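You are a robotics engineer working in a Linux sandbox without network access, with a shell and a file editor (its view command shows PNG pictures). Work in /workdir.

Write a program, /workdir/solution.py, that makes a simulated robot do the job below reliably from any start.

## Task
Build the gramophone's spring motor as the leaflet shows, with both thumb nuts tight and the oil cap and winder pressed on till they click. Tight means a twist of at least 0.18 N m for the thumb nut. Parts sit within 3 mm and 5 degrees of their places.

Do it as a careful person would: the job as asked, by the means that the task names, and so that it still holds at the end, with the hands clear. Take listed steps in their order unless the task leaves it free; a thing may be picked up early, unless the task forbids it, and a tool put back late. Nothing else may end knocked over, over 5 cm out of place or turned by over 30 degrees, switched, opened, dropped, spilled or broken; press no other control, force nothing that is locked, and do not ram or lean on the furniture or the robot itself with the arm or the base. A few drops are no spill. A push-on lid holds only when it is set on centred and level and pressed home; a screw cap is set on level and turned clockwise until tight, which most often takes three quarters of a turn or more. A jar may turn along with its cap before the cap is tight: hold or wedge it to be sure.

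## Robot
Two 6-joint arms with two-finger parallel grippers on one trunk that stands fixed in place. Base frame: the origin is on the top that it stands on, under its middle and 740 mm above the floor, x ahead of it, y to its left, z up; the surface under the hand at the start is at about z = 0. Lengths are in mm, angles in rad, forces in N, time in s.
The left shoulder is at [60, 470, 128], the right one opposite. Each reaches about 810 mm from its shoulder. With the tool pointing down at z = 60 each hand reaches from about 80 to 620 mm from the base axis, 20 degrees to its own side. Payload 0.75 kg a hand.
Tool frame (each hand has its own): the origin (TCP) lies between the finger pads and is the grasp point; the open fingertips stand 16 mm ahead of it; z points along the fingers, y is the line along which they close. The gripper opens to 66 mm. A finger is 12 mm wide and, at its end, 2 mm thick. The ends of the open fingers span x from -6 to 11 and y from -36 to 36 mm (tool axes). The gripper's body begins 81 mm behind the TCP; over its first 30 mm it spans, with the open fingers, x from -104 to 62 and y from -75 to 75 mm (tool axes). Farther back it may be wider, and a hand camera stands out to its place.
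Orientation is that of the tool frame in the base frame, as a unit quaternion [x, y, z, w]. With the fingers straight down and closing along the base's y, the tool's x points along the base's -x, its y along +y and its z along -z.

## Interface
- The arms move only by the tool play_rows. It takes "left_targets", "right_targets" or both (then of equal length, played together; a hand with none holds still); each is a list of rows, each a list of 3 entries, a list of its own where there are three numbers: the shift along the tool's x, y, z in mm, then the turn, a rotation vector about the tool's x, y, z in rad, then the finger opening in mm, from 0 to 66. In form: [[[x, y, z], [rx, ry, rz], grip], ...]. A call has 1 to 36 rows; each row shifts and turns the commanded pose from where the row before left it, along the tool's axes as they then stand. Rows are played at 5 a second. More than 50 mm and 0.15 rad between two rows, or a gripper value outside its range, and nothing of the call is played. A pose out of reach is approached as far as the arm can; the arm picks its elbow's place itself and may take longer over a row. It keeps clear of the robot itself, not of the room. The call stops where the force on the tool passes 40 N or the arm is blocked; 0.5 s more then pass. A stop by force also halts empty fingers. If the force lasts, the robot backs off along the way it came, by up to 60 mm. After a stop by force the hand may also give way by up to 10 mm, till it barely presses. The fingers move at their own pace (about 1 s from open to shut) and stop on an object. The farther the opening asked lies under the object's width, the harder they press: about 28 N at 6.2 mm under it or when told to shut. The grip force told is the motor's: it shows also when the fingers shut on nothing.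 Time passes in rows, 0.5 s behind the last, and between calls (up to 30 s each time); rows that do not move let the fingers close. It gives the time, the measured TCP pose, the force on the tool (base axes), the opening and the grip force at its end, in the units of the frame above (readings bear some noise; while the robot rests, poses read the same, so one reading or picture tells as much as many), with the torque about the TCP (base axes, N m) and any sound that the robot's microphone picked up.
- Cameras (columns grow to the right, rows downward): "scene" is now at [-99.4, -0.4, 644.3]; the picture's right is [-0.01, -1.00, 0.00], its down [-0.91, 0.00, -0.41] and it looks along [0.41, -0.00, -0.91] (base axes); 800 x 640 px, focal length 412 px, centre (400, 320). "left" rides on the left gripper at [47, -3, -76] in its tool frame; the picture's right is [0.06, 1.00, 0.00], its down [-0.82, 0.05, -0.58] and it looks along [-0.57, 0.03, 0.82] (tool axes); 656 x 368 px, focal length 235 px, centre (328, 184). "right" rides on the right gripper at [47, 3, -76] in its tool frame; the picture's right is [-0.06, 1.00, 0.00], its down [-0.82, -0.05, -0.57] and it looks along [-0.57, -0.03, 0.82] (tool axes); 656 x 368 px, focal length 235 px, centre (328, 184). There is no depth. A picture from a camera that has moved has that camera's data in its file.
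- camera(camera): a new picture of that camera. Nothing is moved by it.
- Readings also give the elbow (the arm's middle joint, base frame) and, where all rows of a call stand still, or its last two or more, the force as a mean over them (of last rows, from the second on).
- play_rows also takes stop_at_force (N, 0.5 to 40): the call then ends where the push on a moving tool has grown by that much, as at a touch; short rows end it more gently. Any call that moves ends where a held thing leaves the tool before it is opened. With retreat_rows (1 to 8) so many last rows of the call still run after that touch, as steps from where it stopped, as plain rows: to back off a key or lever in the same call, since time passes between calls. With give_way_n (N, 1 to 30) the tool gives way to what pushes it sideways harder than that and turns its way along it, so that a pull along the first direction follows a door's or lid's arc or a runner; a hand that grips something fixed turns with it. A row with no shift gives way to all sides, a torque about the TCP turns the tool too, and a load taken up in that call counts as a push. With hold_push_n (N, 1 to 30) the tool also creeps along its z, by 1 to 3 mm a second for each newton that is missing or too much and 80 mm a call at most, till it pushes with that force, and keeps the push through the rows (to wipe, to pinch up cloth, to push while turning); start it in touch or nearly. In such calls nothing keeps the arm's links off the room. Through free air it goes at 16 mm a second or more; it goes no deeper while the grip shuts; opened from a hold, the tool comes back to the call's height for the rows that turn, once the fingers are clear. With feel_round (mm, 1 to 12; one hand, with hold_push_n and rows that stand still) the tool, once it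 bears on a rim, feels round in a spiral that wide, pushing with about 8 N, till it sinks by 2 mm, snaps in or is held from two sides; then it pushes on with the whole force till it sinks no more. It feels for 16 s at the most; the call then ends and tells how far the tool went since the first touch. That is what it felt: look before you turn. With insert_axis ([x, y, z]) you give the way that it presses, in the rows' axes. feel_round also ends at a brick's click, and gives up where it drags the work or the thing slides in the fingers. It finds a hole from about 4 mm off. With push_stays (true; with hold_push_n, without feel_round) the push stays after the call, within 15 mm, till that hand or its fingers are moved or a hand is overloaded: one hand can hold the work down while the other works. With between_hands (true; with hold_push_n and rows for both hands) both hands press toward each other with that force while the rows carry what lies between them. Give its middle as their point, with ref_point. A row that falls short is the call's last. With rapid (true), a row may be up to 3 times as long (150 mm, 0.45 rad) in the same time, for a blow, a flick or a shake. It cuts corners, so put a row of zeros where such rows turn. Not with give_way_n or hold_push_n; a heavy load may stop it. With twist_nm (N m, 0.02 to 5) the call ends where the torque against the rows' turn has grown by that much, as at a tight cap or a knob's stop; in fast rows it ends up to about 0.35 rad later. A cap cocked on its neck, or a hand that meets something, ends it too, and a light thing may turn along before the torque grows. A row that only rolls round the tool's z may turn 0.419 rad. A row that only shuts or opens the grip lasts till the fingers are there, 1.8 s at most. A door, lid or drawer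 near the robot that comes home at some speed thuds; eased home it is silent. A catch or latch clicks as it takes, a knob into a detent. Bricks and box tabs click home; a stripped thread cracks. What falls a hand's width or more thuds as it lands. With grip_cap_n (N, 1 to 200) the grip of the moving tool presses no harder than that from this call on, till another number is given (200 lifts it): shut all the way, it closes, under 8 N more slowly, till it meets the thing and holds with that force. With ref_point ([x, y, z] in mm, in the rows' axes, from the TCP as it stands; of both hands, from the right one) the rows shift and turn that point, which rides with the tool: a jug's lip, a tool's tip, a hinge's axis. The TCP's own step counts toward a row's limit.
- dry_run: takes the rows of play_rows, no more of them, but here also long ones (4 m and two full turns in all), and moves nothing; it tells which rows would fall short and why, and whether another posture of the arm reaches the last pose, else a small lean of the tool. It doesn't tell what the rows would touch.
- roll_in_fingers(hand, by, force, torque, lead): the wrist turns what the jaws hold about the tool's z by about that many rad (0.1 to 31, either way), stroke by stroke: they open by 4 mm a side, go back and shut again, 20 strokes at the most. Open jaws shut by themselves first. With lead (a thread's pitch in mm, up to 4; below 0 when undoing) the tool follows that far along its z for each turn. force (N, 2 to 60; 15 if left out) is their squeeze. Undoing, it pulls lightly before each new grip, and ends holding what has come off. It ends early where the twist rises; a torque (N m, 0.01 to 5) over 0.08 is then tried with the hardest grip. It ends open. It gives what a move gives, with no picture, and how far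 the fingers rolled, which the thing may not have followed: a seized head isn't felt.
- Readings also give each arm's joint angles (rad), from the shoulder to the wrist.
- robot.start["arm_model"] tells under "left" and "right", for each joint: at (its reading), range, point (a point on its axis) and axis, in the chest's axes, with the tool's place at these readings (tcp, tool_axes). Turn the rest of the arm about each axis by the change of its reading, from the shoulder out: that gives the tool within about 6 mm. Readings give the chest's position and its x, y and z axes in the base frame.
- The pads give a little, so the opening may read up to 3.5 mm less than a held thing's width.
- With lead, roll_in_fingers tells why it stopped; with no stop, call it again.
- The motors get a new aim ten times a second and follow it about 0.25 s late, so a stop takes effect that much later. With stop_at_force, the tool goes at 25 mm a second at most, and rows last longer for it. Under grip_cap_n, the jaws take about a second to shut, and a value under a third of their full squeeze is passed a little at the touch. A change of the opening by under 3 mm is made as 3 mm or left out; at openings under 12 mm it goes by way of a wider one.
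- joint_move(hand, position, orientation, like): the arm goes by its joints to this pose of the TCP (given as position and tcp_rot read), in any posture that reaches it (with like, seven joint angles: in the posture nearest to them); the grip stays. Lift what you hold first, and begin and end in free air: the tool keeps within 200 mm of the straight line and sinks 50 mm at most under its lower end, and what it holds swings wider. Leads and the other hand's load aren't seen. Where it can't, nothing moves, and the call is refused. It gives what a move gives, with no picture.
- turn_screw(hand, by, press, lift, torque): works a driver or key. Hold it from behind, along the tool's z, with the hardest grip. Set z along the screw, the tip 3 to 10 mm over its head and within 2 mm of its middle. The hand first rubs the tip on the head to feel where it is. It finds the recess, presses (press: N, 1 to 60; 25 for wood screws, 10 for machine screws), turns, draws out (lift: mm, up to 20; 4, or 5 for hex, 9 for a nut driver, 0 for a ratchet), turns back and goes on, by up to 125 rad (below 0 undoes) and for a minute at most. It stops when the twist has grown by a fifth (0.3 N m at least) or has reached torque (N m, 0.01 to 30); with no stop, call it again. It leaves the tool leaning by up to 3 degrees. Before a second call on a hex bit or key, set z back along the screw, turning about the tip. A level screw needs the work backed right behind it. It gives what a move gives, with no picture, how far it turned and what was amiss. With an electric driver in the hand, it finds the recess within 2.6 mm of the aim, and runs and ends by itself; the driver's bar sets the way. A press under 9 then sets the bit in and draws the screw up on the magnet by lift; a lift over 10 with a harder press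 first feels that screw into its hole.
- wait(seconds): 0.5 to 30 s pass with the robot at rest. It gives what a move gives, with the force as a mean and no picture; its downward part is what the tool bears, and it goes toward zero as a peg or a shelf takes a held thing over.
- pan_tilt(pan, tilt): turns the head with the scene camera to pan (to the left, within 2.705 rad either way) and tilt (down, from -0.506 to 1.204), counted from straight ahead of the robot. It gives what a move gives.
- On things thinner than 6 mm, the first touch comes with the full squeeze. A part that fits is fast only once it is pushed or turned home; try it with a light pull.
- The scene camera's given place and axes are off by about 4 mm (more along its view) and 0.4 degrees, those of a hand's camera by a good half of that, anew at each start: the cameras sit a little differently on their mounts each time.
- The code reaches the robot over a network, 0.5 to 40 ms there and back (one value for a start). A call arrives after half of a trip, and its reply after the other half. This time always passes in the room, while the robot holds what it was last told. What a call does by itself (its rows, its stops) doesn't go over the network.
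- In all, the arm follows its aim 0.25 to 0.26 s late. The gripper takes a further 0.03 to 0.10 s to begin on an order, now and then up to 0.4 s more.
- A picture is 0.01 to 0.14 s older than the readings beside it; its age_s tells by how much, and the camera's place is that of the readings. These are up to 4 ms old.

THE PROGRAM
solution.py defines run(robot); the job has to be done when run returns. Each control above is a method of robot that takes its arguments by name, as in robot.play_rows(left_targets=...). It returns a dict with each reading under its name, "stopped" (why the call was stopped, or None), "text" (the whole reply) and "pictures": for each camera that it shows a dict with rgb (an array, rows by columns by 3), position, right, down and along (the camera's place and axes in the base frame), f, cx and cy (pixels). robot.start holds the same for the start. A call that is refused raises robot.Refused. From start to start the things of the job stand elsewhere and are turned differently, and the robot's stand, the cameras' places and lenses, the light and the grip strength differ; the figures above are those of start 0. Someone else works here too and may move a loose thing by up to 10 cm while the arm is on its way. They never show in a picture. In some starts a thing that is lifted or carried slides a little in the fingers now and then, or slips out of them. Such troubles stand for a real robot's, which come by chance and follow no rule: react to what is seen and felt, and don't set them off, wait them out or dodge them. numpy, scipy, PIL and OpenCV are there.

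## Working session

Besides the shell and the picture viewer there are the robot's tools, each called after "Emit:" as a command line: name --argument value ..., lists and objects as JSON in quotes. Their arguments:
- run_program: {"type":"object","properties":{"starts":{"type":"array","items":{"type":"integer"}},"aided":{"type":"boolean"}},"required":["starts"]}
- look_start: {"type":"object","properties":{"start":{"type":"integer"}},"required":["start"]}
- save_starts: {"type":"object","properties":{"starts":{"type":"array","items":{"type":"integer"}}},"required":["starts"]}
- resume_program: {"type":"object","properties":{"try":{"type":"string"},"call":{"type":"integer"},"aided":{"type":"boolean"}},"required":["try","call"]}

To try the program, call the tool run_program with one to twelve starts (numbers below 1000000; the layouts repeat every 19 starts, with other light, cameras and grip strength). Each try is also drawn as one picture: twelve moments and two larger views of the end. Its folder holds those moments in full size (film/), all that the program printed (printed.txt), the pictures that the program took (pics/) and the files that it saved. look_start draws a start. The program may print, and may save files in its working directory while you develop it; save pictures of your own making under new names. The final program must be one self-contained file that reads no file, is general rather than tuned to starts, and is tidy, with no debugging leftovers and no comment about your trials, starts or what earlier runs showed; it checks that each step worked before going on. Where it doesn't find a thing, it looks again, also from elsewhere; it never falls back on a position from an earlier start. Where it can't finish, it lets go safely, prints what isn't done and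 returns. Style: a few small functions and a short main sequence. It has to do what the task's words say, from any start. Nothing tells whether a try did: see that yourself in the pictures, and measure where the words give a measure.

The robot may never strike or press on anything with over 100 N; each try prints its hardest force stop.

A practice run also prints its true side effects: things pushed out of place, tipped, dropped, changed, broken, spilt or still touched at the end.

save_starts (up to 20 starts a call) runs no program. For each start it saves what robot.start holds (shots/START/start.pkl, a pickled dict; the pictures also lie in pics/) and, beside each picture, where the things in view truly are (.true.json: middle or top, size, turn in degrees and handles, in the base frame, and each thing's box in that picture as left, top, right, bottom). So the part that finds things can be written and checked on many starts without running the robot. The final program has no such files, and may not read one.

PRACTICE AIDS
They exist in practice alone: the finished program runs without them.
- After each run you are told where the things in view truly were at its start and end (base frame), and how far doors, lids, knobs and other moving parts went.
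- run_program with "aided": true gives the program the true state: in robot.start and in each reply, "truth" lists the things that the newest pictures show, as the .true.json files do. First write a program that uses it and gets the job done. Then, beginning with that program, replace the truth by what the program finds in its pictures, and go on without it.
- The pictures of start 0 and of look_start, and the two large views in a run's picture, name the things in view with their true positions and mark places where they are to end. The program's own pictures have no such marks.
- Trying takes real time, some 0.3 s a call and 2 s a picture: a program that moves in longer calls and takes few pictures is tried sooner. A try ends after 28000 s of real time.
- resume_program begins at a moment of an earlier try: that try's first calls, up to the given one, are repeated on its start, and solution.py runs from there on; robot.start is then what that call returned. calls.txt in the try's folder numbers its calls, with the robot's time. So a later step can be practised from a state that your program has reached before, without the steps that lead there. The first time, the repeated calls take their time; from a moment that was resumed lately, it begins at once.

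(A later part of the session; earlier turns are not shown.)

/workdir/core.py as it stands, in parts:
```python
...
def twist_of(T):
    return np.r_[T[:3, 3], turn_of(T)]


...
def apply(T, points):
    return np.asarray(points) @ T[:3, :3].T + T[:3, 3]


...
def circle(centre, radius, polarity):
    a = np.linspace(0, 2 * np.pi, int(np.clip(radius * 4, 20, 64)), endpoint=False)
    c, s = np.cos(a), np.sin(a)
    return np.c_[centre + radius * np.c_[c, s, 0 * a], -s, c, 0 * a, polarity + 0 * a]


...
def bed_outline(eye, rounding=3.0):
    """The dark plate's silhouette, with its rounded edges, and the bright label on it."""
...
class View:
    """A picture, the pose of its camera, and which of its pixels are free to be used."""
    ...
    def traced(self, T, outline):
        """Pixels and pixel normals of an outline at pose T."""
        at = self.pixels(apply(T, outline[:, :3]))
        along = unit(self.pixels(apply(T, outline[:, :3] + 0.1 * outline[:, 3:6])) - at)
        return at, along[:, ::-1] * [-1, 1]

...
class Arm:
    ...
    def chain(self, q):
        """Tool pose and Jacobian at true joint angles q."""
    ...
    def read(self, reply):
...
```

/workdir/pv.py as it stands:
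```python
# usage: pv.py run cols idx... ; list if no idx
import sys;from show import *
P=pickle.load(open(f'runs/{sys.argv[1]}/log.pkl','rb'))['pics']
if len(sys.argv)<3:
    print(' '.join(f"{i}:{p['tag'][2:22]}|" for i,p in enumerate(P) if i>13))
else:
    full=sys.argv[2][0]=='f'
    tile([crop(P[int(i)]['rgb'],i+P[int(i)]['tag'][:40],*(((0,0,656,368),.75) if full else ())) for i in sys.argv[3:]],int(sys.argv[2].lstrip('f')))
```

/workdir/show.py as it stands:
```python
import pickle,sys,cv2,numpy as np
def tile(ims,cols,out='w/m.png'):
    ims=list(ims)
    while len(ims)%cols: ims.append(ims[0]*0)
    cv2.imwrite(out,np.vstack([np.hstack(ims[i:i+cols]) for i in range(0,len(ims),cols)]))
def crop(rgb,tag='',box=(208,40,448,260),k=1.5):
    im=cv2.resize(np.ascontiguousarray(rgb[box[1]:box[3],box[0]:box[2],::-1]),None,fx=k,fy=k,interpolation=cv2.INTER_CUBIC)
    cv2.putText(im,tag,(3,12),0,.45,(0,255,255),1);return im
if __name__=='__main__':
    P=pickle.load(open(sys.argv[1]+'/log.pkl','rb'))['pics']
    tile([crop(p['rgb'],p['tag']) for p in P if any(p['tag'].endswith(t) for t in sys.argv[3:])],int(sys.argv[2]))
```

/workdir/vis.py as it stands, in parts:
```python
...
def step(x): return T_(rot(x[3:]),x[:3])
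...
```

Emit:
run_program --starts '[13,9,1,3,2,5]' --aided true

```text
start 13: the program ran to its end; ended at 1427 s after 1160 calls; force stops 0; side effects: none; picture: runs/022_start13/film.png
truly, at the start (base frame, mm): fibre wheel middle [200.0, 299.0, 19.0], turned 86.0 degrees; spring barrel middle [321.0, -26.0, 13.0], turned -143.0 degrees; brass wheel middle [290.0, -170.0, 15.0], turned -134.0 degrees; ratchet middle [66.0, 65.0, 8.0], turned -62.0 degrees; governor middle [200.0, 155.0, 32.0], turned 12.0 degrees; motor bridge middle [281.0, -365.0, 27.0], turned -79.0 degrees; pillar middle [42.0, -221.0, 21.0], turned 98.0 degrees; rubber cushion middle [301.0, -97.0, 5.0], turned -108.0 degrees; pillar middle [376.0, -286.0, 21.0], turned 108.0 degrees; rubber cushion middle [84.0, -284.0, 5.0], turned 42.0 degrees; turntable hub middle [111.0, -205.0, 9.0], turned -77.0 degrees; thumb nut middle [177.0, -252.0, 7.0], turned -41.0 degrees; thumb nut middle [323.0, -179.0, 7.0], turned -177.0 degrees; oil cap middle [96.0, -41.0, 9.0], turned 175.0 degrees; winder middle [44.0, -86.0, 9.0], turned 96.0 degrees; motor bed middle [200.0, -100.0, 48.0], turned -90.0 degrees
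truly, at the end (base frame, mm): fibre wheel middle [200.0, -124.0, 37.0], turned -144.0 degrees; spring barrel middle [200.0, -55.0, 31.0], turned -113.0 degrees; brass wheel middle [200.0, -91.0, 38.0], turned -166.0 degrees; governor middle [199.0, -151.0, 38.0], turned 22.0 degrees; motor bridge middle [199.0, -100.0, 64.0], turned -90.0 degrees; pillar middle [200.0, -10.0, 39.0], turned 99.0 degrees; pillar middle [200.0, -190.0, 39.0], turned 175.0 degrees; rubber cushion middle [200.0, -190.0, 73.0], turned 38.0 degrees; turntable hub middle [200.0, -123.0, 77.0], turned -2.0 degrees; thumb nut middle [200.0, -190.0, 84.0], turned -36.0 degrees; thumb nut middle [200.0, -10.0, 84.0], turned 144.0 degrees; oil cap middle [200.0, -153.0, 78.0], turned -54.0 degrees; winder middle [200.0, -55.0, 89.0], turned 90.0 degrees; bridge rest middle [281.0, -365.0, 11.0], turned -79.0 degrees; mug middle [570.0, -630.0, 48.0], turned -78.0 degrees; wheel board middle [199.0, 109.0, 13.0], turned -96.0 degrees
SETBACK fibre wheel the fibre wheel isn't where it was seen
SETBACK brass wheel the fingers didn't get the brass wheel
SETBACK brass wheel the fingers didn't get the brass wheel
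SETBACK pillar stopped in row 1 (right hand): the held thing left the tool; the comma

start 9: the program ran to its end; ended at 1478 s after 1145 calls; force stops 0; side effects: none; picture: runs/022_start9/film.png
truly, at the start (base frame, mm): fibre wheel middle [62.0, 177.0, 19.0], turned -162.0 degrees; spring barrel middle [175.0, 268.0, 13.0], turned 63.0 degrees; brass wheel middle [329.0, 272.0, 20.0], turned -61.0 degrees; governor middle [90.0, -8.0, 20.0], turned -7.0 degrees; motor bridge middle [334.0, -284.0, 27.0], turned -93.0 degrees; pillar middle [309.0, -142.0, 21.0], turned -81.0 degrees; rubber cushion middle [17.0, -197.0, 5.0], turned 123.0 degrees; pillar middle [259.0, -156.0, 21.0], turned -141.0 degrees; rubber cushion middle [59.0, -299.0, 5.0], turned 82.0 degrees; turntable hub middle [41.0, -78.0, 9.0], turned -93.0 degrees; thumb nut middle [292.0, 58.0, 7.0], turned 78.0 degrees; thumb nut middle [98.0, -181.0, 7.0], turned 109.0 degrees; oil cap middle [166.0, -392.0, 9.0], turned -10.0 degrees; winder middle [149.0, -316.0, 9.0], turned -57.0 degrees; leaflet middle [506.0, 81.0, 133.0], turned -97.0 degrees; bridge rest middle [334.0, -284.0, 11.0], turned -93.0 degrees
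truly, at the end (base frame, mm): fibre wheel middle [200.0, -23.0, 37.0], turned -161.0 degrees; spring barrel middle [200.0, 44.0, 31.0], turned 35.0 degrees; brass wheel middle [200.0, 8.0, 38.0], turned -122.0 degrees; governor middle [202.0, -51.0, 38.0], turned -46.0 degrees; motor bridge middle [199.0, -1.0, 64.0], turned -90.0 degrees; pillar middle [200.0, 90.0, 39.0], turned -112.0 degrees; pillar middle [200.0, -90.0, 39.0], turned -112.0 degrees; rubber cushion middle [199.0, -90.0, 73.0], turned 65.0 degrees; turntable hub middle [200.0, -24.0, 77.0], turned -152.0 degrees; thumb nut middle [200.0, 90.0, 84.0], turned -14.0 degrees; thumb nut middle [200.0, -90.0, 84.0], turned 104.0 degrees; oil cap middle [200.0, -53.0, 78.0], turned -79.0 degrees; winder middle [200.0, 45.0, 89.0], turned 90.0 degrees; bridge rest middle [334.0, -284.0, 11.0], turned -93.0 degrees; wheel board middle [276.0, 212.0, 13.0], turned -89.0 degrees; mug middle [570.0, -530.0, 48.0], turned -78.0 degrees
SETBACK ratchet the fingers didn't get the brass wheel

start 1: the program ran to its end; ended at 1240 s after 969 calls; force stops 0; side effects: none; picture: runs/022_start1/film.png
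truly, at the start (base frame, mm): fibre wheel middle [207.0, 266.0, 19.0], turned 59.0 degrees; spring barrel middle [100.0, 314.0, 13.0], turned -39.0 degrees; brass wheel middle [39.0, 133.0, 20.0], turned -128.0 degrees; ratchet middle [109.0, 132.0, 8.0], turned -93.0 degrees; governor middle [290.0, 275.0, 20.0], turned -69.0 degrees; motor bridge middle [286.0, -266.0, 27.0], turned -90.0 degrees; pillar middle [127.0, -191.0, 21.0], turned -102.0 degrees; rubber cushion middle [187.0, -285.0, 5.0], turned 7.0 degrees; pillar middle [111.0, 43.0, 21.0], turned -89.0 degrees; rubber cushion middle [349.0, -171.0, 5.0], turned 4.0 degrees; turntable hub middle [204.0, 147.0, 9.0], turned 96.0 degrees; thumb nut middle [130.0, -279.0, 7.0], turned -105.0 degrees; thumb nut middle [305.0, -114.0, 7.0], turned -9.0 degrees; oil cap middle [74.0, -272.0, 9.0], turned -8.0 degrees; winder middle [213.0, -183.0, 9.0], turned 73.0 degrees; leaflet middle [498.0, -87.0, 133.0], turned -92.0 degrees
truly, at the end (base frame, mm): fibre wheel middle [199.0, -24.0, 37.0], turned 28.0 degrees; spring barrel middle [200.0, 44.0, 31.0], turned -54.0 degrees; brass wheel middle [199.0, 8.0, 38.0], turned -112.0 degrees; ratchet middle [199.0, 44.0, 51.0], turned -137.0 degrees; governor middle [201.0, -55.0, 38.0], turned -115.0 degrees; motor bridge middle [199.0, 0.0, 64.0], turned -91.0 degrees; pillar middle [198.0, -91.0, 39.0], turned -85.0 degrees; pillar middle [200.0, 89.0, 39.0], turned -85.0 degrees; rubber cushion middle [200.0, 89.0, 73.0], turned -147.0 degrees; turntable hub middle [199.0, -24.0, 77.0], turned 137.0 degrees; thumb nut middle [198.0, -91.0, 84.0], turned -114.0 degrees; thumb nut middle [200.0, 89.0, 84.0], turned -63.0 degrees; oil cap middle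 [198.0, -54.0, 78.0], turned -9.0 degrees; winder middle [199.0, 44.0, 89.0], turned 90.0 degrees; bridge rest middle [286.0, -266.0, 11.0], turned -90.0 degrees; wheel board middle [333.0, 244.0, 13.0], turned -89.0 degrees
SETBACK thumb nut the thumb nut doesn't go onto its post
SETBACK thumb nut it isn't on its post

start 3: the program ran to its end; ended at 963 s after 819 calls; force stops 0; side effects: none; picture: runs/022_start3/film.png
truly, at the start (base frame, mm): fibre wheel middle [58.0, 160.0, 19.0], turned -75.0 degrees; spring barrel middle [194.0, 241.0, 13.0], turned -173.0 degrees; brass wheel middle [351.0, 278.0, 20.0], turned 28.0 degrees; ratchet middle [85.0, 89.0, 8.0], turned -50.0 degrees; governor middle [313.0, 138.0, 9.0], turned 162.0 degrees; motor bridge middle [336.0, -248.0, 27.0], turned -92.0 degrees; pillar middle [91.0, 28.0, 21.0], turned 110.0 degrees; rubber cushion middle [232.0, -237.0, 5.0], turned 50.0 degrees; pillar middle [48.0, -255.0, 21.0], turned -111.0 degrees; rubber cushion middle [161.0, -354.0, 5.0], turned 92.0 degrees; turntable hub middle [147.0, 350.0, 9.0], turned 74.0 degrees; thumb nut middle [315.0, -1.0, 7.0], turned 102.0 degrees; thumb nut middle [187.0, -303.0, 7.0], turned -76.0 degrees; oil cap middle [293.0, 56.0, 9.0], turned 125.0 degrees; winder middle [168.0, -183.0, 9.0], turned 171.0 degrees; mug middle [570.0, -530.0, 48.0], turned -78.0 degrees
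truly, at the end (base frame, mm): fibre wheel middle [200.0, -23.0, 37.0], turned -75.0 degrees; spring barrel middle [200.0, 45.0, 31.0], turned 141.0 degrees; brass wheel middle [200.0, 9.0, 38.0], turned -33.0 degrees; governor middle [202.0, -51.0, 38.0], turned -66.0 degrees; motor bridge middle [199.0, 0.0, 64.0], turned -90.0 degrees; pillar middle [200.0, 90.0, 39.0], turned 156.0 degrees; pillar middle [200.0, -90.0, 39.0], turned -111.0 degrees; rubber cushion middle [200.0, -90.0, 73.0], turned 138.0 degrees; turntable hub middle [200.0, -23.0, 77.0], turned 45.0 degrees; thumb nut middle [200.0, 90.0, 84.0], turned 47.0 degrees; thumb nut middle [200.0, -90.0, 84.0], turned -57.0 degrees; oil cap middle [200.0, -53.0, 78.0], turned 66.0 degrees; winder middle [200.0, 45.0, 89.0], turned 90.0 degrees; wheel board middle [280.0, 245.0, 13.0], turned -90.0 degrees; bridge rest middle [336.0, -248.0, 11.0], turned -92.0 degrees; mug middle [570.0, -530.0, 48.0], turned -78.0 degrees

start 2: the program ran to its end; ended at 1288 s after 1016 calls; force stops 0; side effects: none; picture: runs/022_start2/film.png
truly, at the start (base frame, mm): fibre wheel middle [84.0, 312.0, 19.0], turned 46.0 degrees; spring barrel middle [196.0, 275.0, 13.0], turned -99.0 degrees; brass wheel middle [277.0, 318.0, 32.0], turned -138.0 degrees; ratchet middle [455.0, 390.0, 8.0], turned 3.0 degrees; governor middle [354.0, 220.0, 20.0], turned -93.0 degrees; motor bridge middle [298.0, -146.0, 27.0], turned -89.0 degrees; pillar middle [-4.0, -249.0, 21.0], turned 155.0 degrees; rubber cushion middle [176.0, -300.0, 5.0], turned -150.0 degrees; pillar middle [109.0, -151.0, 21.0], turned -140.0 degrees; rubber cushion middle [380.0, -153.0, 5.0], turned 127.0 degrees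; turntable hub middle [326.0, 87.0, 9.0], turned 43.0 degrees; thumb nut middle [68.0, -196.0, 7.0], turned -67.0 degrees; thumb nut middle [131.0, -237.0, 7.0], turned -16.0 degrees; oil cap middle [108.0, 100.0, 9.0], turned 64.0 degrees; winder middle [36.0, 159.0, 9.0], turned -53.0 degrees; bridge rest middle [298.0, -146.0, 11.0], turned -89.0 degrees
truly, at the end (base frame, mm): fibre wheel middle [200.0, 77.0, 37.0], turned 30.0 degrees; spring barrel middle [200.0, 145.0, 31.0], turned -174.0 degrees; brass wheel middle [200.0, 109.0, 38.0], turned 166.0 degrees; governor middle [202.0, 45.0, 38.0], turned -139.0 degrees; motor bridge middle [200.0, 100.0, 64.0], turned -90.0 degrees; pillar middle [200.0, 10.0, 39.0], turned 171.0 degrees; rubber cushion middle [200.0, 10.0, 73.0], turned 111.0 degrees; pillar middle [200.0, 190.0, 39.0], turned 179.0 degrees; turntable hub middle [200.0, 77.0, 77.0], turned 13.0 degrees; thumb nut middle [200.0, 190.0, 84.0], turned -157.0 degrees; thumb nut middle [200.0, 10.0, 84.0], turned -25.0 degrees; oil cap middle [200.0, 47.0, 78.0], turned -12.0 degrees; winder middle [200.0, 145.0, 89.0], turned 90.0 degrees; wheel board middle [280.0, 345.0, 13.0], turned -90.0 degrees; mug middle [570.0, -430.0, 48.0], turned -78.0 degrees; bridge rest middle [298.0, -146.0, 11.0], turned -89.0 degrees
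SETBACK thumb nut stopped in row 1 (left hand): the held thing left the tool; the comman

start 5: the program ran to its end; ended at 1071 s after 893 calls; force stops 0; side effects: none; picture: runs/022_start5/film.png
truly, at the start (base frame, mm): fibre wheel middle [49.0, 169.0, 19.0], turned -95.0 degrees; spring barrel middle [228.0, 375.0, 13.0], turned 84.0 degrees; brass wheel middle [359.0, 199.0, 20.0], turned 120.0 degrees; ratchet middle [335.0, -6.0, 8.0], turned -86.0 degrees; governor middle [120.0, 345.0, 20.0], turned -11.0 degrees; motor bridge middle [337.0, -275.0, 27.0], turned -76.0 degrees; pillar middle [380.0, 52.0, 21.0], turned 71.0 degrees; rubber cushion middle [313.0, -124.0, 5.0], turned 21.0 degrees; pillar middle [205.0, -280.0, 21.0], turned -46.0 degrees; rubber cushion middle [224.0, -358.0, 5.0], turned -171.0 degrees; turntable hub middle [180.0, 172.0, 9.0], turned -15.0 degrees; thumb nut middle [297.0, -78.0, 7.0], turned -11.0 degrees; thumb nut middle [3.0, -147.0, 7.0], turned 9.0 degrees; oil cap middle [274.0, 143.0, 9.0], turned -16.0 degrees; winder middle [81.0, -285.0, 9.0], turned 20.0 degrees; leaflet middle [523.0, 45.0, 133.0], turned -94.0 degrees
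truly, at the end (base frame, mm): fibre wheel middle [200.0, -23.0, 37.0], turned -94.0 degrees; spring barrel middle [200.0, 45.0, 31.0], turned 23.0 degrees; brass wheel middle [200.0, 9.0, 38.0], turned 75.0 degrees; governor middle [197.0, -54.0, 38.0], turned 105.0 degrees; motor bridge middle [200.0, 0.0, 64.0], turned -90.0 degrees; pillar middle [200.0, 90.0, 39.0], turned 68.0 degrees; pillar middle [200.0, -90.0, 39.0], turned -1.0 degrees; rubber cushion middle [200.0, -90.0, 73.0], turned -112.0 degrees; turntable hub middle [200.0, -23.0, 77.0], turned -60.0 degrees; thumb nut middle [200.0, 90.0, 84.0], turned -35.0 degrees; thumb nut middle [200.0, -90.0, 84.0], turned -59.0 degrees; oil cap middle [200.0, -53.0, 78.0], turned -1.0 degrees; winder middle [200.0, 45.0, 89.0], turned 90.0 degrees; bridge rest middle [337.0, -275.0, 11.0], turned -76.0 degrees; wheel board middle [280.0, 245.0, 13.0], turned -90.0 degrees; mug middle [570.0, -530.0, 48.0], turned -78.0 degrees
```

```bash
cd /workdir; cat > rep.py <<'E'
import sys,re,glob
for run in sorted(glob.glob(f'runs/{sys.argv[1]}_*')):
    L=[re.sub(' +',' ',l) for l in open(run+'/log.txt').read().split('\n')]
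    out=[];step=''
    tw=[];odd=[]
    for i,l in enumerate(L):
        if l.startswith('====='): step=l[6:].rsplit(' ',1)[0]
        if l.startswith(' twist') and not L[i+1].startswith(' twist'): tw.append('/'.join(l.split()[1:3]))
        if l.startswith('calib'): out.append('calib '+l.split('] ')[1].split()[0])
        if l.startswith('HEARD'): out.append(l[6:]+':'+step[:6])
        if l.startswith('in hand'):
            m=re.search(r'\(\[(.*)\], (\d+)\)',l)
            if m:
                v=[float(x) for x in m[1].split(',')]
                if max(map(abs,v[:2]))>5.5 or abs(v[2])>3.5 or int(m[2])>3: odd.append(f'{step}: {l}')
        if l.startswith(('SETBACK','NO ROOM','BED MOVED','sync refused','Traceback')): odd.append(f'{step} L{i}: {l[:90]}')
    print(run,'twist',tw,out,'relays',sum(l.startswith('set aside') for l in L),'peers',sum(l.startswith('peer') for l in L),'felt',sum(l.startswith('felt') for l in L),'gaveup',sum(l.startswith('settle gave') for l in L))
    for o in odd: print('    ',o)
E
python3 rep.py 022
```

```text
runs/022_start1 twist ['6/0.31', '6/0.4'] ['calib 0.71', 'snap:winder', 'snap:oil ca'] relays 4 peers 0 felt 3 gaveup 0
     rubber cushion 5: in hand 0.51 [-0.3 -0. -0. 0. 0. -0. ] ([-6.0, -1.0, -2.0], 1)
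     thumb nut 5: in hand 0.5 [ 1. 0.1 0. -0. -0. -0. ] ([-6.0, -1.0, -3.0], 1)
     thumb nut 5 L294: SETBACK the thumb nut doesn't go onto its post
     thumb nut 5 L302: SETBACK it isn't on its post
     thumb nut 5: in hand 0.5 [-0.1 -0.2 0. 0. -0. -0. ] ([-6.0, -2.0, -2.0], 0)
runs/022_start13 twist ['7/0.35', '6/0.33'] ['calib 1.61', 'snap:winder', 'snap:oil ca'] relays 6 peers 3 felt 2 gaveup 0
     fibre wheel 3 L36: SETBACK the fibre wheel isn't where it was seen
     ratchet 1: in hand 0.46 [ 0.5 -0.1 -0. -0. 0. -0. ] ([0.0, 7.0, 1.0], 0)
     brass wheel 2 L138: SETBACK the fingers didn't get the brass wheel
     brass wheel 2 L165: SETBACK the fingers didn't get the brass wheel
     pillar 5 L272: SETBACK stopped in row 1 (right hand): the held thing left the tool; the commanded pose is
runs/022_start2 twist ['6/0.36', '6/0.3'] ['calib 0.56', 'snap:winder', 'snap:oil ca'] relays 7 peers 0 felt 2 gaveup 0
     thumb nut 0 L305: SETBACK stopped in row 1 (left hand): the held thing left the tool; the commanded pose is 
runs/022_start3 twist ['6/0.34', '6/0.39'] ['calib 0.56', 'snap:winder', 'snap:oil ca'] relays 1 peers 0 felt 2 gaveup 0
runs/022_start5 twist ['6/0.31', '6/0.31'] ['calib 0.79', 'snap:winder', 'snap:oil ca'] relays 3 peers 1 felt 2 gaveup 1
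runs/022_start9 twist ['6/0.32', '6/0.35'] ['calib 0.65', 'snap:winder', 'snap:oil ca'] relays 4 peers 19 felt 1 gaveup 2
     fibre wheel 3: in hand 0.36 [-0.8 -0. -0. 0. 0. 0. ] ([-6.0, -0.0, 2.0], 0)
     ratchet 1 L91: SETBACK the fingers didn't get the brass wheel
     rubber cushion 5: in hand 0.5 [ 0.6 -0.1 0. -0. 0. -0. ] ([-6.0, 1.0, -4.0], 1)
     thumb nut 5: in hand 0.46 [-0. 0. -0. 0. -0. -0.] ([-6.0, 0.0, -1.0], 0)
```

```bash
cd /workdir; f(){ sed -n "$2,$3p" runs/$1/log.txt | sed -e 's/  */ /g' | cut -c1-150 | tr '\n' '|' | sed 's/| #/#/g' | tr '|' '\n'; echo ----; }; f 022_start1 270 325; f 022_start13 108 200; grep -h ' twist' runs/022_start1/log.txt runs/022_start3/log.txt | awk '{printf "%s ", $3}'
```

```text
 twist 6 0.25 24.5 [ 0. -0. 95.6]
 twist 6 0.31 24.5 [ 0.1 -0.1 95.6]
===== thumb nut 5 625
survey 55 [] []
reach thumb nut right [ 138.7 -279.3 -0. ] yaw 75.0 lean 0.0 room 4#75
inspect thumb nut [-0.2 1.3 0. 0. 0. 0. ] ['thumb n-0:0.89', 'winder0:0.33', 'winder~14:0.30', 'turntab-0:0.28']#76
sight 0.84 [-0.2 -0.2 0. 0. ]
 push 3 [ 138.9 -275.2 18. ] [1. 1.3 3.4] 
table at 2.22#77
sight 0.69 [-0.7 -0.5 -0. 0. ]
closed 25.2 29.8 26 [ 2. 0.8 18. ]#78
in hand 0.5 [ 1. 0.1 0. -0. -0. -0. ] ([-6.0, -1.0, -3.0], 1)
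bed 0.95 [ 0.4 0.5 -0.1] 0.0
near [-0.1 -0.5 93.5 -0. -0.1 0.1] F [0.7 0.8 2.8] 25.2
sunk [-0.8 -0.8 87.4 -0.8 0.1 -0.1] F [-1.9 -6.5 12.8] 25.2
 push 4 [205.6 -85.2 104.8] [-7.2 -2.3 3.4] 
felt [-0.6 -0.6 86.8 -1.1 1. 1.6] F [-0.6 0.4 -1.2] 25.2
near [ 0. -0.4 92.6 -0.2 -0.1 -0.2] F [ 2.4 6. -1.8] 25.2
sunk [-0.6 -0.9 87.1 -1. 0.2 -0.2] F [-1. -5.3 12. ] 25.2
 push 4 [205.9 -86.1 104.3] [ 7.3 14.5 5.4] 
felt [-0.5 -0.8 86.4 -0.7 0.8 0.2] F [ 0.5 2.6 -3.4] 25.2
SETBACK the thumb nut doesn't go onto its post
set aside thumb nut [315. 0. 0.]
 down [316. 1.7 5.2] [-2.4 -3.5 15.4]
survey 53 [] []#79
bed 0.99 [-1.2 -0.5 -0.2] -0.55#80
mounted thumb nut 0.24 [-0.4 1.2] []
SETBACK it isn't on its post
survey 51 [] []
reach thumb nut right [318.6 2.3 0. ] yaw 60.0 lean 0.0 room 4#81
inspect thumb nut [-1.9 0.5 -0. 0. 0. 0. ] ['thumb n-0:0.81', 'winder0:0.33', 'winder~14:0.31', 'turntab-0:0.29']#82
sight 0.78 [0.1 0.6 0. 0. ]
 push 3 [318.4 3.6 17.7] [1. 0.2 2.6] 
table at 1.95#83
sight 0.71 [-0.9 -0.9 -0. 0. ]
closed 25.2 30.0 26 [ 3.1 -0.3 19.3]#84
in hand 0.5 [-0.1 -0.2 0. 0. -0. -0. ] ([-6.0, -2.0, -2.0], 0)
bed 0.98 [-1.7 -0.5 -0. ] -0.44
near [ 0.4 -0.3 92.9 -0.3 -0. -0. ] F [ 0.8 2.6 -0.6] 25.2
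sunk [-0.4 0.2 83.7 -1.2 0.4 -0.1] F [-1.8 -2.2 9. ] 25.5#85
mounted thumb nut 0.82 [-0. 1.6] [([198.0, -91.0, 90.0], 0)]
 twist 6 0.22 25.2 [-0.3 0.2 96.9]
 twist 6 0.2 25.2 [-0.5 0. 96.9]
 twist 6 0.12 25.2 [-0. 0.3 96.9]
 twist 6 0.11 25.2 [-0.3 0.2 96.9]
----
near [-0.1 -0.1 87.6 0. -0. -0.2] F [ 1.4 -6.2 1.7] 20.0
sunk [ 0.1 0.2 83.6 0.4 0.1 -0.2] F [-2.8 8. 9.7] 20.0
 push 4 [199.7 -64.3 88.8] [ 1.4 -7.1 2. ] it sank and bears again, or is held from two sides; the comm
felt [-0.7 -1.1 68.8 1.3 0. 0.5] F [ 0.1 -4.9 -0.1] 20.0
lowered [-0.4 -1.8 49.2 -0.6 -0.2 -0.2] F [ 2.1 -12.9 2.9] 20.0
lowered [-0.4 -2. 41.6 -0.5 -0.2 -0.2] F [-0.1 2.1 7.4] 20.0#37
mounted ratchet 0.5 [0.3 1.7] [([200.0, -55.0, 51.0], 0)]
===== brass wheel 2 314
survey 30 [('brass wheel', [290.0, -170.0, 15.0], 61, 18)] [('pillar', array([ -78., -423.]))]
reach brass wheel right [ 278.3 -167.7 -0. ] yaw 45.0 lean 0.0 room 4#38
inspect brass wheel [ 28.7 -9.6 6.2 41.2 -56.2 -95.5] ['brass w~6:0.68', 'thumb n-0:0.38', 'winder~14:0.34', 'thumb n18:0.33']
reach brass wheel right [ 307.1 -177.3 6.2] yaw -197.61 lean 29.0 room 3#39
inspect brass wheel [-1.7 1. 0. -0. 0. -1.1] ['brass w~6:0.54', 'pillar~9:0.38', 'thumb n-0:0.34', 'winder~14:0.32']#40
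sight 0.55 [-0. 0.5 0. 1.4]#41
sight 0.41 [-0.3 0.7 0. 0. ]
closed 12.6 31.8 12 [12.6 -1.2 12.3]
reach brass wheel left [230.3 109.7 217.7] yaw -126.44 lean 0.0 room 4#42
sight 0.53 [-4.4 -5.4 0. -0. ]#43
sight 0.55 [ 0.9 0.4 6. -0. ]#44
sight 0.46 [ 0.3 2. 6. -0. ]#45
sight 0.44 [ 0.2 0.2 1.5 -0. ]
closed 15.2 31.4 44 [ 3. 0.9 39.3]
SETBACK the fingers didn't get the brass wheel
set aside brass wheel [306.5 -15.6 6.2]
 down [306.7 -16. 5.7] [-3.1 -4.7 8.2]
survey 35 [] []#46
peer [202.9 152.8 0. ] [('rubber cushion', array([ 302., -104., -0.]), np.float64(0.78)), ('governor', array([205., 144., 12.]), np.float64(0.74)), ('
survey 34 [('brass wheel', [311.0, -1.0, 15.0], 61, 15), ('governor', [200.0, 155.0, 32.0], 0, 18), ('rubber cushion', [301.0, -97.0, 5.0], 0, 15)] [(
reach brass wheel right [304.9 -24.6 6.2] yaw 58.97 lean 29.0 room 3#47
inspect brass wheel [ 0.6 6.4 0. -0. -0. 2.9] ['brass w~6:0.62', 'winder~14:0.32', 'pillar~9:0.30', 'winder0:0.30']#48
sight 0.61 [ 0.3 1.1 0. -1.4]#49
sight 0.47 [1. 0.6 0. 0. ]
closed 12.6 31.9 12 [12.1 -0.1 12.5]
reach brass wheel left [230.3 109.1 218.7] yaw -126.46 lean 0.0 room 4#50
sight 0.49 [-4. -5.3 0. 0. ]#51
sight 0.49 [0.2 0.4 6. 0. ]#52
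sight 0.42 [1.3 1.4 6. 0. ]#53
sight 0.42 [-0.3 0.4 3. 0. ]#54
sight 0.43 [0.2 0.1 1.5 0. ]
closed 15.2 31.6 44 [ 4.6 0.1 39.3]
SETBACK the fingers didn't get the brass wheel
set aside brass wheel [306.5 -15.6 6.2]
 down [306.3 -13.6 6.6] [-1.9 -3.7 10.8]
survey 36 [('brass wheel', [310.0, 2.0, 15.0], 61, 17), ('governor', [200.0, 155.0, 32.0], 0, 18), ('rubber cushion', [301.0, -97.0, 5.0], 0, 15)] [('#55
peer [ -78.2 -423.2 0. ] [('rubber cushion', array([ 84., -286., -0.]), np.float64(0.88)), ('pillar', array([ 43., -224., -0.]), np.float64(0.75)), ('#56
peer [300. 70. 0.] [('rubber cushion', array([ 303., -100., -0.]), np.float64(0.81)), ('brass wheel', array([304., -18., 6.]), np.float64(0.72)), ('go
survey 35 [] [('pillar', array([ -81., -422.]))]
reach brass wheel right [304.1 -17.6 6.2] yaw 61.83 lean 29.0 room 4#57
inspect brass wheel [ 1.1 2.3 -0. 0. 0. 1.4] ['brass w~6:0.59', 'pillar~9:0.32', 'winder~14:0.30', 'winder-0:0.28']#58
sight 0.57 [0.5 0.3 0. 0. ]#59
sight 0.44 [0.8 1.1 0. 0. ]
closed 12.4 31.6 12 [12.3 0.4 12.5]
reach brass wheel left [229.6 109.2 215.9] yaw -126.24 lean 0.0 room 4#60
sight 0.69 [-2.4 -3.5 0. -0. ]#61
sight 0.63 [ 0.2 1. 6. -0. ]#62
sight 0.5 [ 0.4 0.2 1.5 -0. ]
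closed 42.8 31.8 44 [ 3.6 -0.1 39.2]
set aside brass wheel [315. 0. 0.]
 down [317. -2.8 5. ] [ 0.9 -2.9 16.1]
survey 30 [] []
reach brass wheel right [316.7 3.1 -0. ] yaw 60.0 lean 0.0 room 4#63
inspect brass wheel [ 0. -0.7 0. 0. 0. 0. ] ['brass w-0:0.80', 'rubber -0:0.52', 'oil cap0:0.41', 'pillar-0:0.36']#64
sight 0.62 [ 0. -0. 0. 0.]#65
sight 0.51 [0.3 0.1 0. 0. ]
----
0.1 0.14 0.18 0.16 0.23 0.25 0.31 0.22 0.2 0.12 0.11 0.07 0.09 0.19 0.26 0.29 0.28 0.4 0.17 0.2 0.18 0.15 0.08 0.18 0.27 0.28 0.25 0.34 0.2 0.24 0.23 0.39 
```

```bash
cd /workdir; python3 - <<'E'
import pickle,numpy as np
P=pickle.load(open('runs/022_start13/log.pkl','rb'))['pics']
for i in (41,42,43,44,45,50,54,60,61,62):
    print(i,P[i]['tool'][:3,3].round(1),[(t['centre'],t['tilt'],t.get('size')) for t in P[i]['truth'] if t['name']=='brass wheel'])
E
python3 pv.py 022_start13 4 40 41 42 43 45 60 61 62; grep -h -E '^(table at|sunk|felt|=====)' runs/022_*/log.txt | sed -e 's/\[ */[/;s/  */ /g' | awk '/=====/{n=($2=="thumb")} n&&/^table/{t=$3} n&&/^sunk/{printf "%.1f(%.1f) ", $4-t, t} n&&/^felt/{printf "f%.1f ", $4-t}'
```

```text
41 [ 299.9 -174.9   23. ] [([290.0, -170.0, 15.0], 61, [45.0, 45.0, 40.0])]
42 [228.7 107.6 327.5] [([226.0, 111.0, 238.0], 1, [45.0, 45.0, 40.0])]
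43 [224.2 101.1 290.5] [([226.0, 111.0, 239.0], 1, [45.0, 45.0, 40.0])]
44 [224.4 102.1 264.8] [([226.0, 111.0, 239.0], 1, [45.0, 45.0, 40.0])]
45 [224.9 104.9 270.5] [([225.0, 111.0, 240.0], 1, [45.0, 45.0, 40.0])]
50 [228.6 107.1 328.8] [([226.0, 110.0, 240.0], 1, [45.0, 45.0, 40.0])]
54 [224.9 102.8 274.6] [([226.0, 110.0, 245.0], 1, [45.0, 45.0, 40.0])]
60 [227.1 106.5 326.8] [([226.0, 111.0, 234.0], 2, [45.0, 45.0, 40.0])]
61 [224.4 103.7 288. ] [([226.0, 111.0, 234.0], 2, [45.0, 45.0, 40.0])]
62 [225.7 103.9 262.6] [([226.0, 111.0, 234.0], 2, [45.0, 45.0, 40.0])]
84.5(-0.6) 85.2(2.2) f84.6 84.9(2.2) f84.2 81.8(1.9) 83.7(1.1) 84.0(0.2) 83.2(2.0) f83.2 83.9(0.8) 84.3(0.6) 83.9(2.4) f83.6 90.3(0.8) f85.0 86.1(-0.5) f85.2 83.5(0.1) 84.6(0.2) 
```

View /workdir/w/m.png

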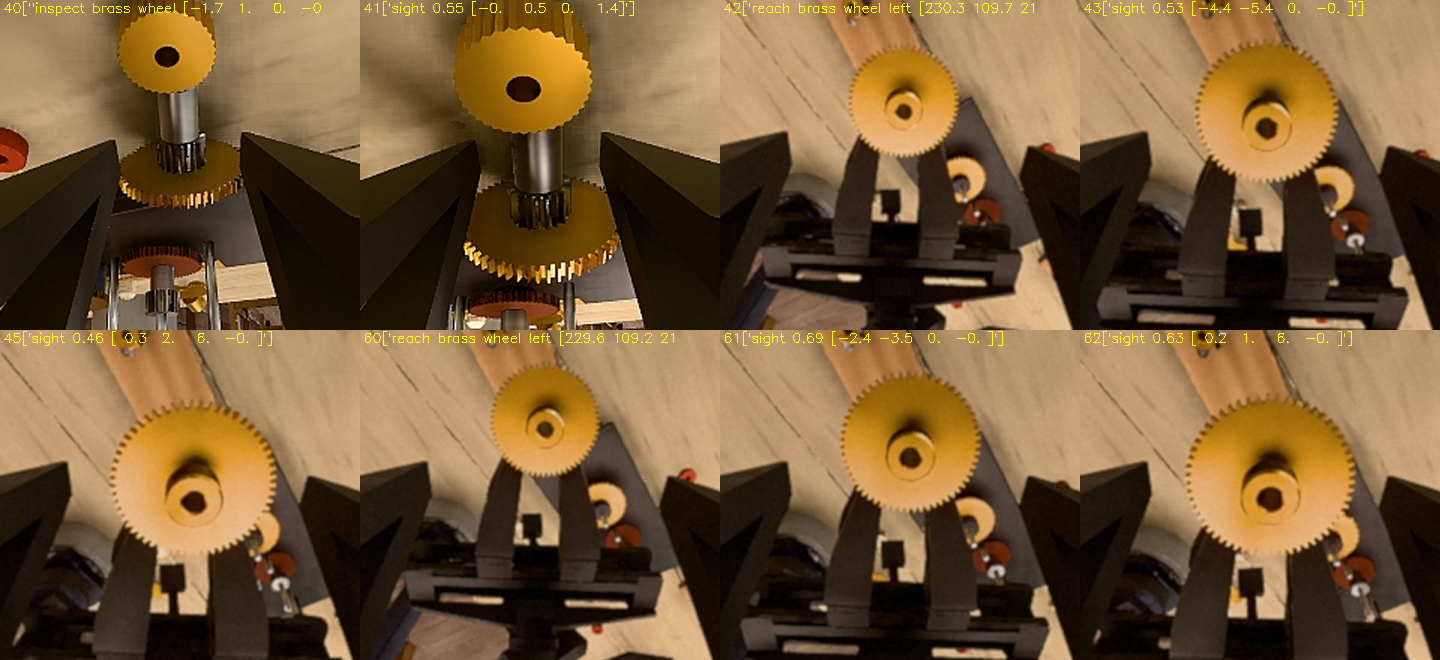

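```bash
cd /workdir; cat > lg.sh <<'E'
sed -n "$2,$3p" runs/$1/log.txt | sed -e 's/  */ /g;s/np.float64//g;s/array//g' | cut -c1-${4:-150} | tr '\n' '|' | sed 's/| #/#/g' | tr '|' '\n'; echo ----
E
chmod +x lg.sh; ./lg.sh 022_start9 62 100 200;  ./lg.sh 022_start13 264 278; ./lg.sh 022_start2 297 311; cat > c6.py <<'E'
from job import *
import pickle,sys,glob
np.set_printoptions(precision=1, suppress=True, linewidth=200)
run=sys.argv[1]
P=pickle.load(open(f'runs/{run}/log.pkl','rb'))['pics']
b=pickle.load(open(glob.glob(f'runs/{run}/state0_*')[0],'rb'))
for a in b.arms: print(a.side,np.degrees(a.zero))
for i,p in enumerate(P[:14]):
    a=b.arms[p['side']=='right']
    v=View(dict(rgb=p['rgb'],f=235.3,cx=328,cy=184),a.chain(p['q']+a.zero)[0]@a.mount);v.free=p['free']
    T,inf,found=fit(v,b.bed,bed_outline,[5,5,5,.02,.02,.02])
    print(i,p['side'],round(found,2),twist_of(inv(b.bed)@T)*[1,1,1,57,57,57],p['q'])
E
python3 c6.py 022_start13; python3 c6.py 022_start3 | head -9
```

```text
peer [ -84.9 -404.3 0. ] [('rubber cushion', ([ 26., -200., -0.]), (0.89)), ('rubber cushion', ([ 69., -300., 0.]), (0.89)), ('thumb nut', ([ 106., -183., 0.]), (0.77))] []#25
peer [ 44.8 -80. -0. ] [('rubber cushion', ([ 24., -199., -0.]), (0.96)), ('thumb nut', ([ 105., -182., 0.]), (0.93)), ('governor', ([ 95., -12., -0.]), (0.73)), ('pillar', ([ 265., -155., -0.]), (0.7#26
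peer [ 176.6 -394.3 0. ] [('rubber cushion', ([ 21., -197., 0.]), (0.9)), ('rubber cushion', ([ 65., -298., -0.]), (0.88)), ('oil cap', ([ 173., -390., 0.]), (0.79)), ('winder', ([ 171., -303., 14.]),#27
peer [300. 70. 0.] [('thumb nut', ([296., 60., -0.]), (0.92)), ('governor', ([ 93., -13., -0.]), (0.68)), ('pillar', ([ 316., -140., -0.]), (0.64)), ('turntable hub', ([ 45., -80., -0.]), (0.58))] []#28
peer [300. -70. 0.] [('thumb nut', ([295., 62., -0.]), (0.84)), ('governor', ([ 92., -11., -0.]), (0.69)), ('governor', ([ 92., -11., -0.]), (0.69)), ('pillar', ([ 315., -139., -0.]), (0.65)), ('pilla#29
peer [110. 70. 0.] [('rubber cushion', ([ 24., -200., -0.]), (0.85)), ('pillar', ([ 266., -155., 0.]), (0.69)), ('governor', ([ 95., -13., -0.]), (0.65)), ('thumb nut', ([ 105., -184., -0.]), (0.65)),#30
peer [110. -70. 0.] [('thumb nut', ([ 104., -182., 0.]), (0.9)), ('pillar', ([ 315., -140., -0.]), (0.78)), ('pillar', ([ 265., -154., -0.]), (0.73)), ('governor', ([ 94., -12., -0.]), (0.71)), ('gove#31
peer [300. 270. 0.] [('brass wheel', ([328., 274., -0.]), (0.76)), ('brass wheel', ([329., 275., -0.]), (0.68))] [[343.0, 289.0, 8.0]]#32
peer [ 300. -270. 0.] [('thumb nut', ([ 102., -180., -0.]), (0.89)), ('pillar', ([ 313., -138., 0.]), (0.77)), ('winder', ([ 171., -305., 14.]), (0.47))] [[343.0, 289.0, 8.0]]#33
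peer [110. 270. 0.] [('thumb nut', ([296., 60., -0.]), (0.74)), ('thumb nut', ([296., 60., -0.]), (0.74)), ('governor', ([ 94., -13., 0.]), (0.55)), ('governor', ([ 94., -13., 0.]), (0.55)), ('governo#34
peer [ 110. -270. 0.] [('rubber cushion', ([ 67., -300., -0.]), (0.95)), ('winder', ([ 172., -306., 14.]), (0.85)), ('thumb nut', ([ 104., -181., -0.]), (0.78)), ('oil cap', ([ 174., -392., 0.]), (0.6
survey 37 [] [('pillar', ([ -85., -404.]))]
reach brass wheel left [328.1 274.1 -0. ] yaw -30.0 lean 0.0 room 4#35
inspect brass wheel [-3.2 2.2 12. 0. 0. 0. ] ['brass w12:0.70', 'brass w-0:0.69', 'rubber -0:0.44', 'rubber 12:0.35']#36
sight 0.68 [-1.1 0.7 0. 0. ]#37
sight 0.59 [-1.6 0.8 0. 0. ]
closed 14.1 33.3 44 [ 5.1 0.4 40.3]
SETBACK the fingers didn't get the brass wheel
survey 41 [('ratchet', [343.0, 289.0, 8.0], 0, 438)] []#38
peer [300. 70. 0.] [('thumb nut', ([296., 60., -0.]), (0.93)), ('governor', ([ 94., -13., -0.]), (0.7)), ('pillar', ([ 316., -140., -0.]), (0.62)), ('turntable hub', ([ 45., -80., -0.]), (0.54))] []#39
peer [300. -70. 0.] [('thumb nut', ([295., 62., 0.]), (0.83)), ('pillar', ([ 264., -155., -0.]), (0.7)), ('pillar', ([ 315., -140., -0.]), (0.68)), ('governor', ([ 92., -11., -0.]), (0.68)), ('governo#40
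peer [110. 70. 0.] [('rubber cushion', ([ 24., -200., 0.]), (0.86)), ('pillar', ([ 266., -155., 0.]), (0.68)), ('thumb nut', ([ 105., -183., 0.]), (0.67)), ('governor', ([ 94., -13., -0.]), (0.6)), ('#41
----
survey 26 [] [('pillar', ([ -81., -422.]))]
reach pillar right [ 377. -289.1 -0. ] yaw 60.0 lean 0.0 room 4#81
inspect pillar [-1.5 1.2 0. 0. 0. 0. ] ['pillar-0:0.66', 'rubber -0:0.50', 'turntab-0:0.38', 'oil cap0:0.25']#82
sight 0.69 [0.2 0.1 0. 0. ]#83
sight 0.67 [ 0.3 -0.2 0. 0. ]
closed 17.0 31.3 18 [ 4.2 -0.9 44. ]
SETBACK stopped in row 1 (right hand): the held thing left the tool; the commanded pose is now the measured one
survey 28 [] []
reach pillar right [ 371.9 -288.9 -0. ] yaw 45.0 lean 0.0 room 4#84
inspect pillar [-1.5 0.9 0. 0. 0. 0. ] ['pillar-0:0.67', 'rubber -0:0.51', 'turntab-0:0.41', 'oil cap0:0.25']#85
----
 #83
sight 0.84 [ 0.3 -0.5 -0. 0. ]
 push 3 [316.6 15.2 17.7] [-0.7 0.6 4.6] 
table at 1.99#84
sight 0.85 [-0.9 1.2 -0. 0. ]#85
sight 0.83 [-0. 0.3 0. 0. ]
closed 25.1 23.5 26 [ 1.4 -0.9 19. ]
SETBACK stopped in row 1 (left hand): the held thing left the tool; the commanded pose is now the measured one
survey 38 [] []
reach thumb nut left [310.4 18. -0. ] yaw -60.0 lean 0.0 room 4#86
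inspect thumb nut [-0. -0. 0. 0. 0. 0.] ['thumb n-0:0.87', 'winder0:0.33', 'winder~14:0.30', 'turntab-0:0.28']#87
----
left [ 0.3  1.2 -1.8 -0.8  0.5 -1. ]
right [-0.9 -0.8  0.9  1.3 -0.6  2.1]
0 left 0.9 [-0.  -3.4  0.8  0.3  0.7  0. ] [ 1.3  0.4  1.1 -0.   1.6  1.3]
1 left 0.87 [ 0.2  1.2 -1.3  0.6 -0.  -0. ] [1.3 0.4 1.2 0.  1.5 0.7]
2 left 0.9 [ 0.  -0.   0.1 -0.3  0.1  0.1] [ 1.3  0.4  1.4  0.   1.4 -0.3]
3 left 0.84 [ 0.6 -0.   0.8 -0.3 -0.3  0.5] [ 1.2  0.4  1.2  0.   1.5 -1.2]
4 left 0.87 [ 0.1 -0.5 -0.3  0.  -0.   0.1] [ 1.3  0.6  1.   0.   1.5 -0.3]
5 left 0.82 [-0.2  1.4  0.2 -0.1  0.4 -0.3] [ 1.2  0.   2.   0.   1.1 -0.1]
6 left 0.82 [-0.3  2.1  3.1 -0.3  0.6 -0.2] [ 1.  -0.2  2.2  0.4  0.7 -0.8]
7 right 0.98 [-0.   0.   0.2 -0.2 -0.3  0. ] [ 1.1 -0.1  1.8  0.   1.4  1.1]
8 right 0.99 [ 0.  -0.  -0.  -0.  -0.1  0.1] [ 1.3 -0.1  1.9 -0.   1.4  0.5]
9 right 0.99 [ 0.   0.2 -0.  -0.1 -0.1 -0.1] [ 1.1 -0.1  1.9 -0.   1.3 -0.5]
10 right 0.96 [-0.1 -0.3  0.3 -0.2 -0.1  0.1] [ 1.1 -0.   1.8 -0.   1.3 -1.4]
11 right 1.0 [ 0.  -0.1 -0.1 -0.2 -0.3  0. ] [ 1.2  0.1  1.8 -0.   1.3 -0.4]
12 right 0.97 [ 0.1  0.7  0.   0.1 -0.  -0.1] [ 0.9 -0.4  2.4 -0.   1.2 -0.4]
13 right 0.93 [ 0.2  0.2 -0.4  0.  -0.1 -0. ] [ 0.6 -0.6  2.5  0.5  0.9 -1.3]
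left [-1.4 -0.  -0.3  3.8  1.1  1.2]
right [ 1.3  0.5 -0.1 -4.   0.4 -5.5]
0 left 0.98 [ 0.1 -0.1 -0.1 -0.1 -0.2 -0. ] [1.2 0.2 1.4 0.  1.5 1.2]
1 left 0.99 [-0.1  0.1  0.4  0.1  0.  -0. ] [ 1.3  0.3  1.4 -0.1  1.4  0.6]
2 left 0.98 [-0.1 -0.   0.1  0.1 -0.  -0.1] [ 1.3  0.2  1.6 -0.1  1.4 -0.4]
3 left 0.98 [-0.3  0.1 -0.4 -0.   0.2  0.1] [ 1.2  0.3  1.4 -0.1  1.4 -1.2]
4 left 0.99 [ 0.  -0.  -0.   0.1 -0.1 -0. ] [ 1.3  0.4  1.3 -0.1  1.4 -0.3]
5 left 0.9 [ 0.1 -0.1  0.2  0.  -0.1  0. ] [ 1.2 -0.1  2.2 -0.1  1.1 -0.2]
6 left 0.9 [ 0.2 -0.3 -0.3 -0.  -0.1  0. ] [ 1.  -0.3  2.3  0.4  0.7 -0.9]
```

```bash
cd /workdir; grep -h -o '"f": [0-9.]*' runs/022_start13/pics/*left.json | sort | uniq -c; cat >> c6.py <<'E'
from show import tile
ims=[]
for i in (0,1,5,6):
    p=P[i];a=b.arms[0]
    v=View(dict(rgb=p['rgb'],f=235.3,cx=328,cy=184),a.chain(p['q']+a.zero)[0]@a.mount);v.free=p['free']
    T,inf,found=fit(v,b.bed,bed_outline,[5,5,5,.02,.02,.02])
    im=cv2.resize(p['rgb'][20:300,170:490,::-1],None,fx=2.4,fy=2.4,interpolation=cv2.INTER_CUBIC)
    for TT,c in ((T,(0,0,255)),):
        for u in v.traced(TT,bed_outline(apply(inv(TT),v.camera[:3,3])))[0]: cv2.circle(im,tuple(np.int32((u-[170,20]+.5)*2.4)),1,c,-1)
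    ims.append(im)
tile(ims,2)
E
python3 c6.py 022_start13 >/dev/null
```

```text
     43 "f": 235.3
```

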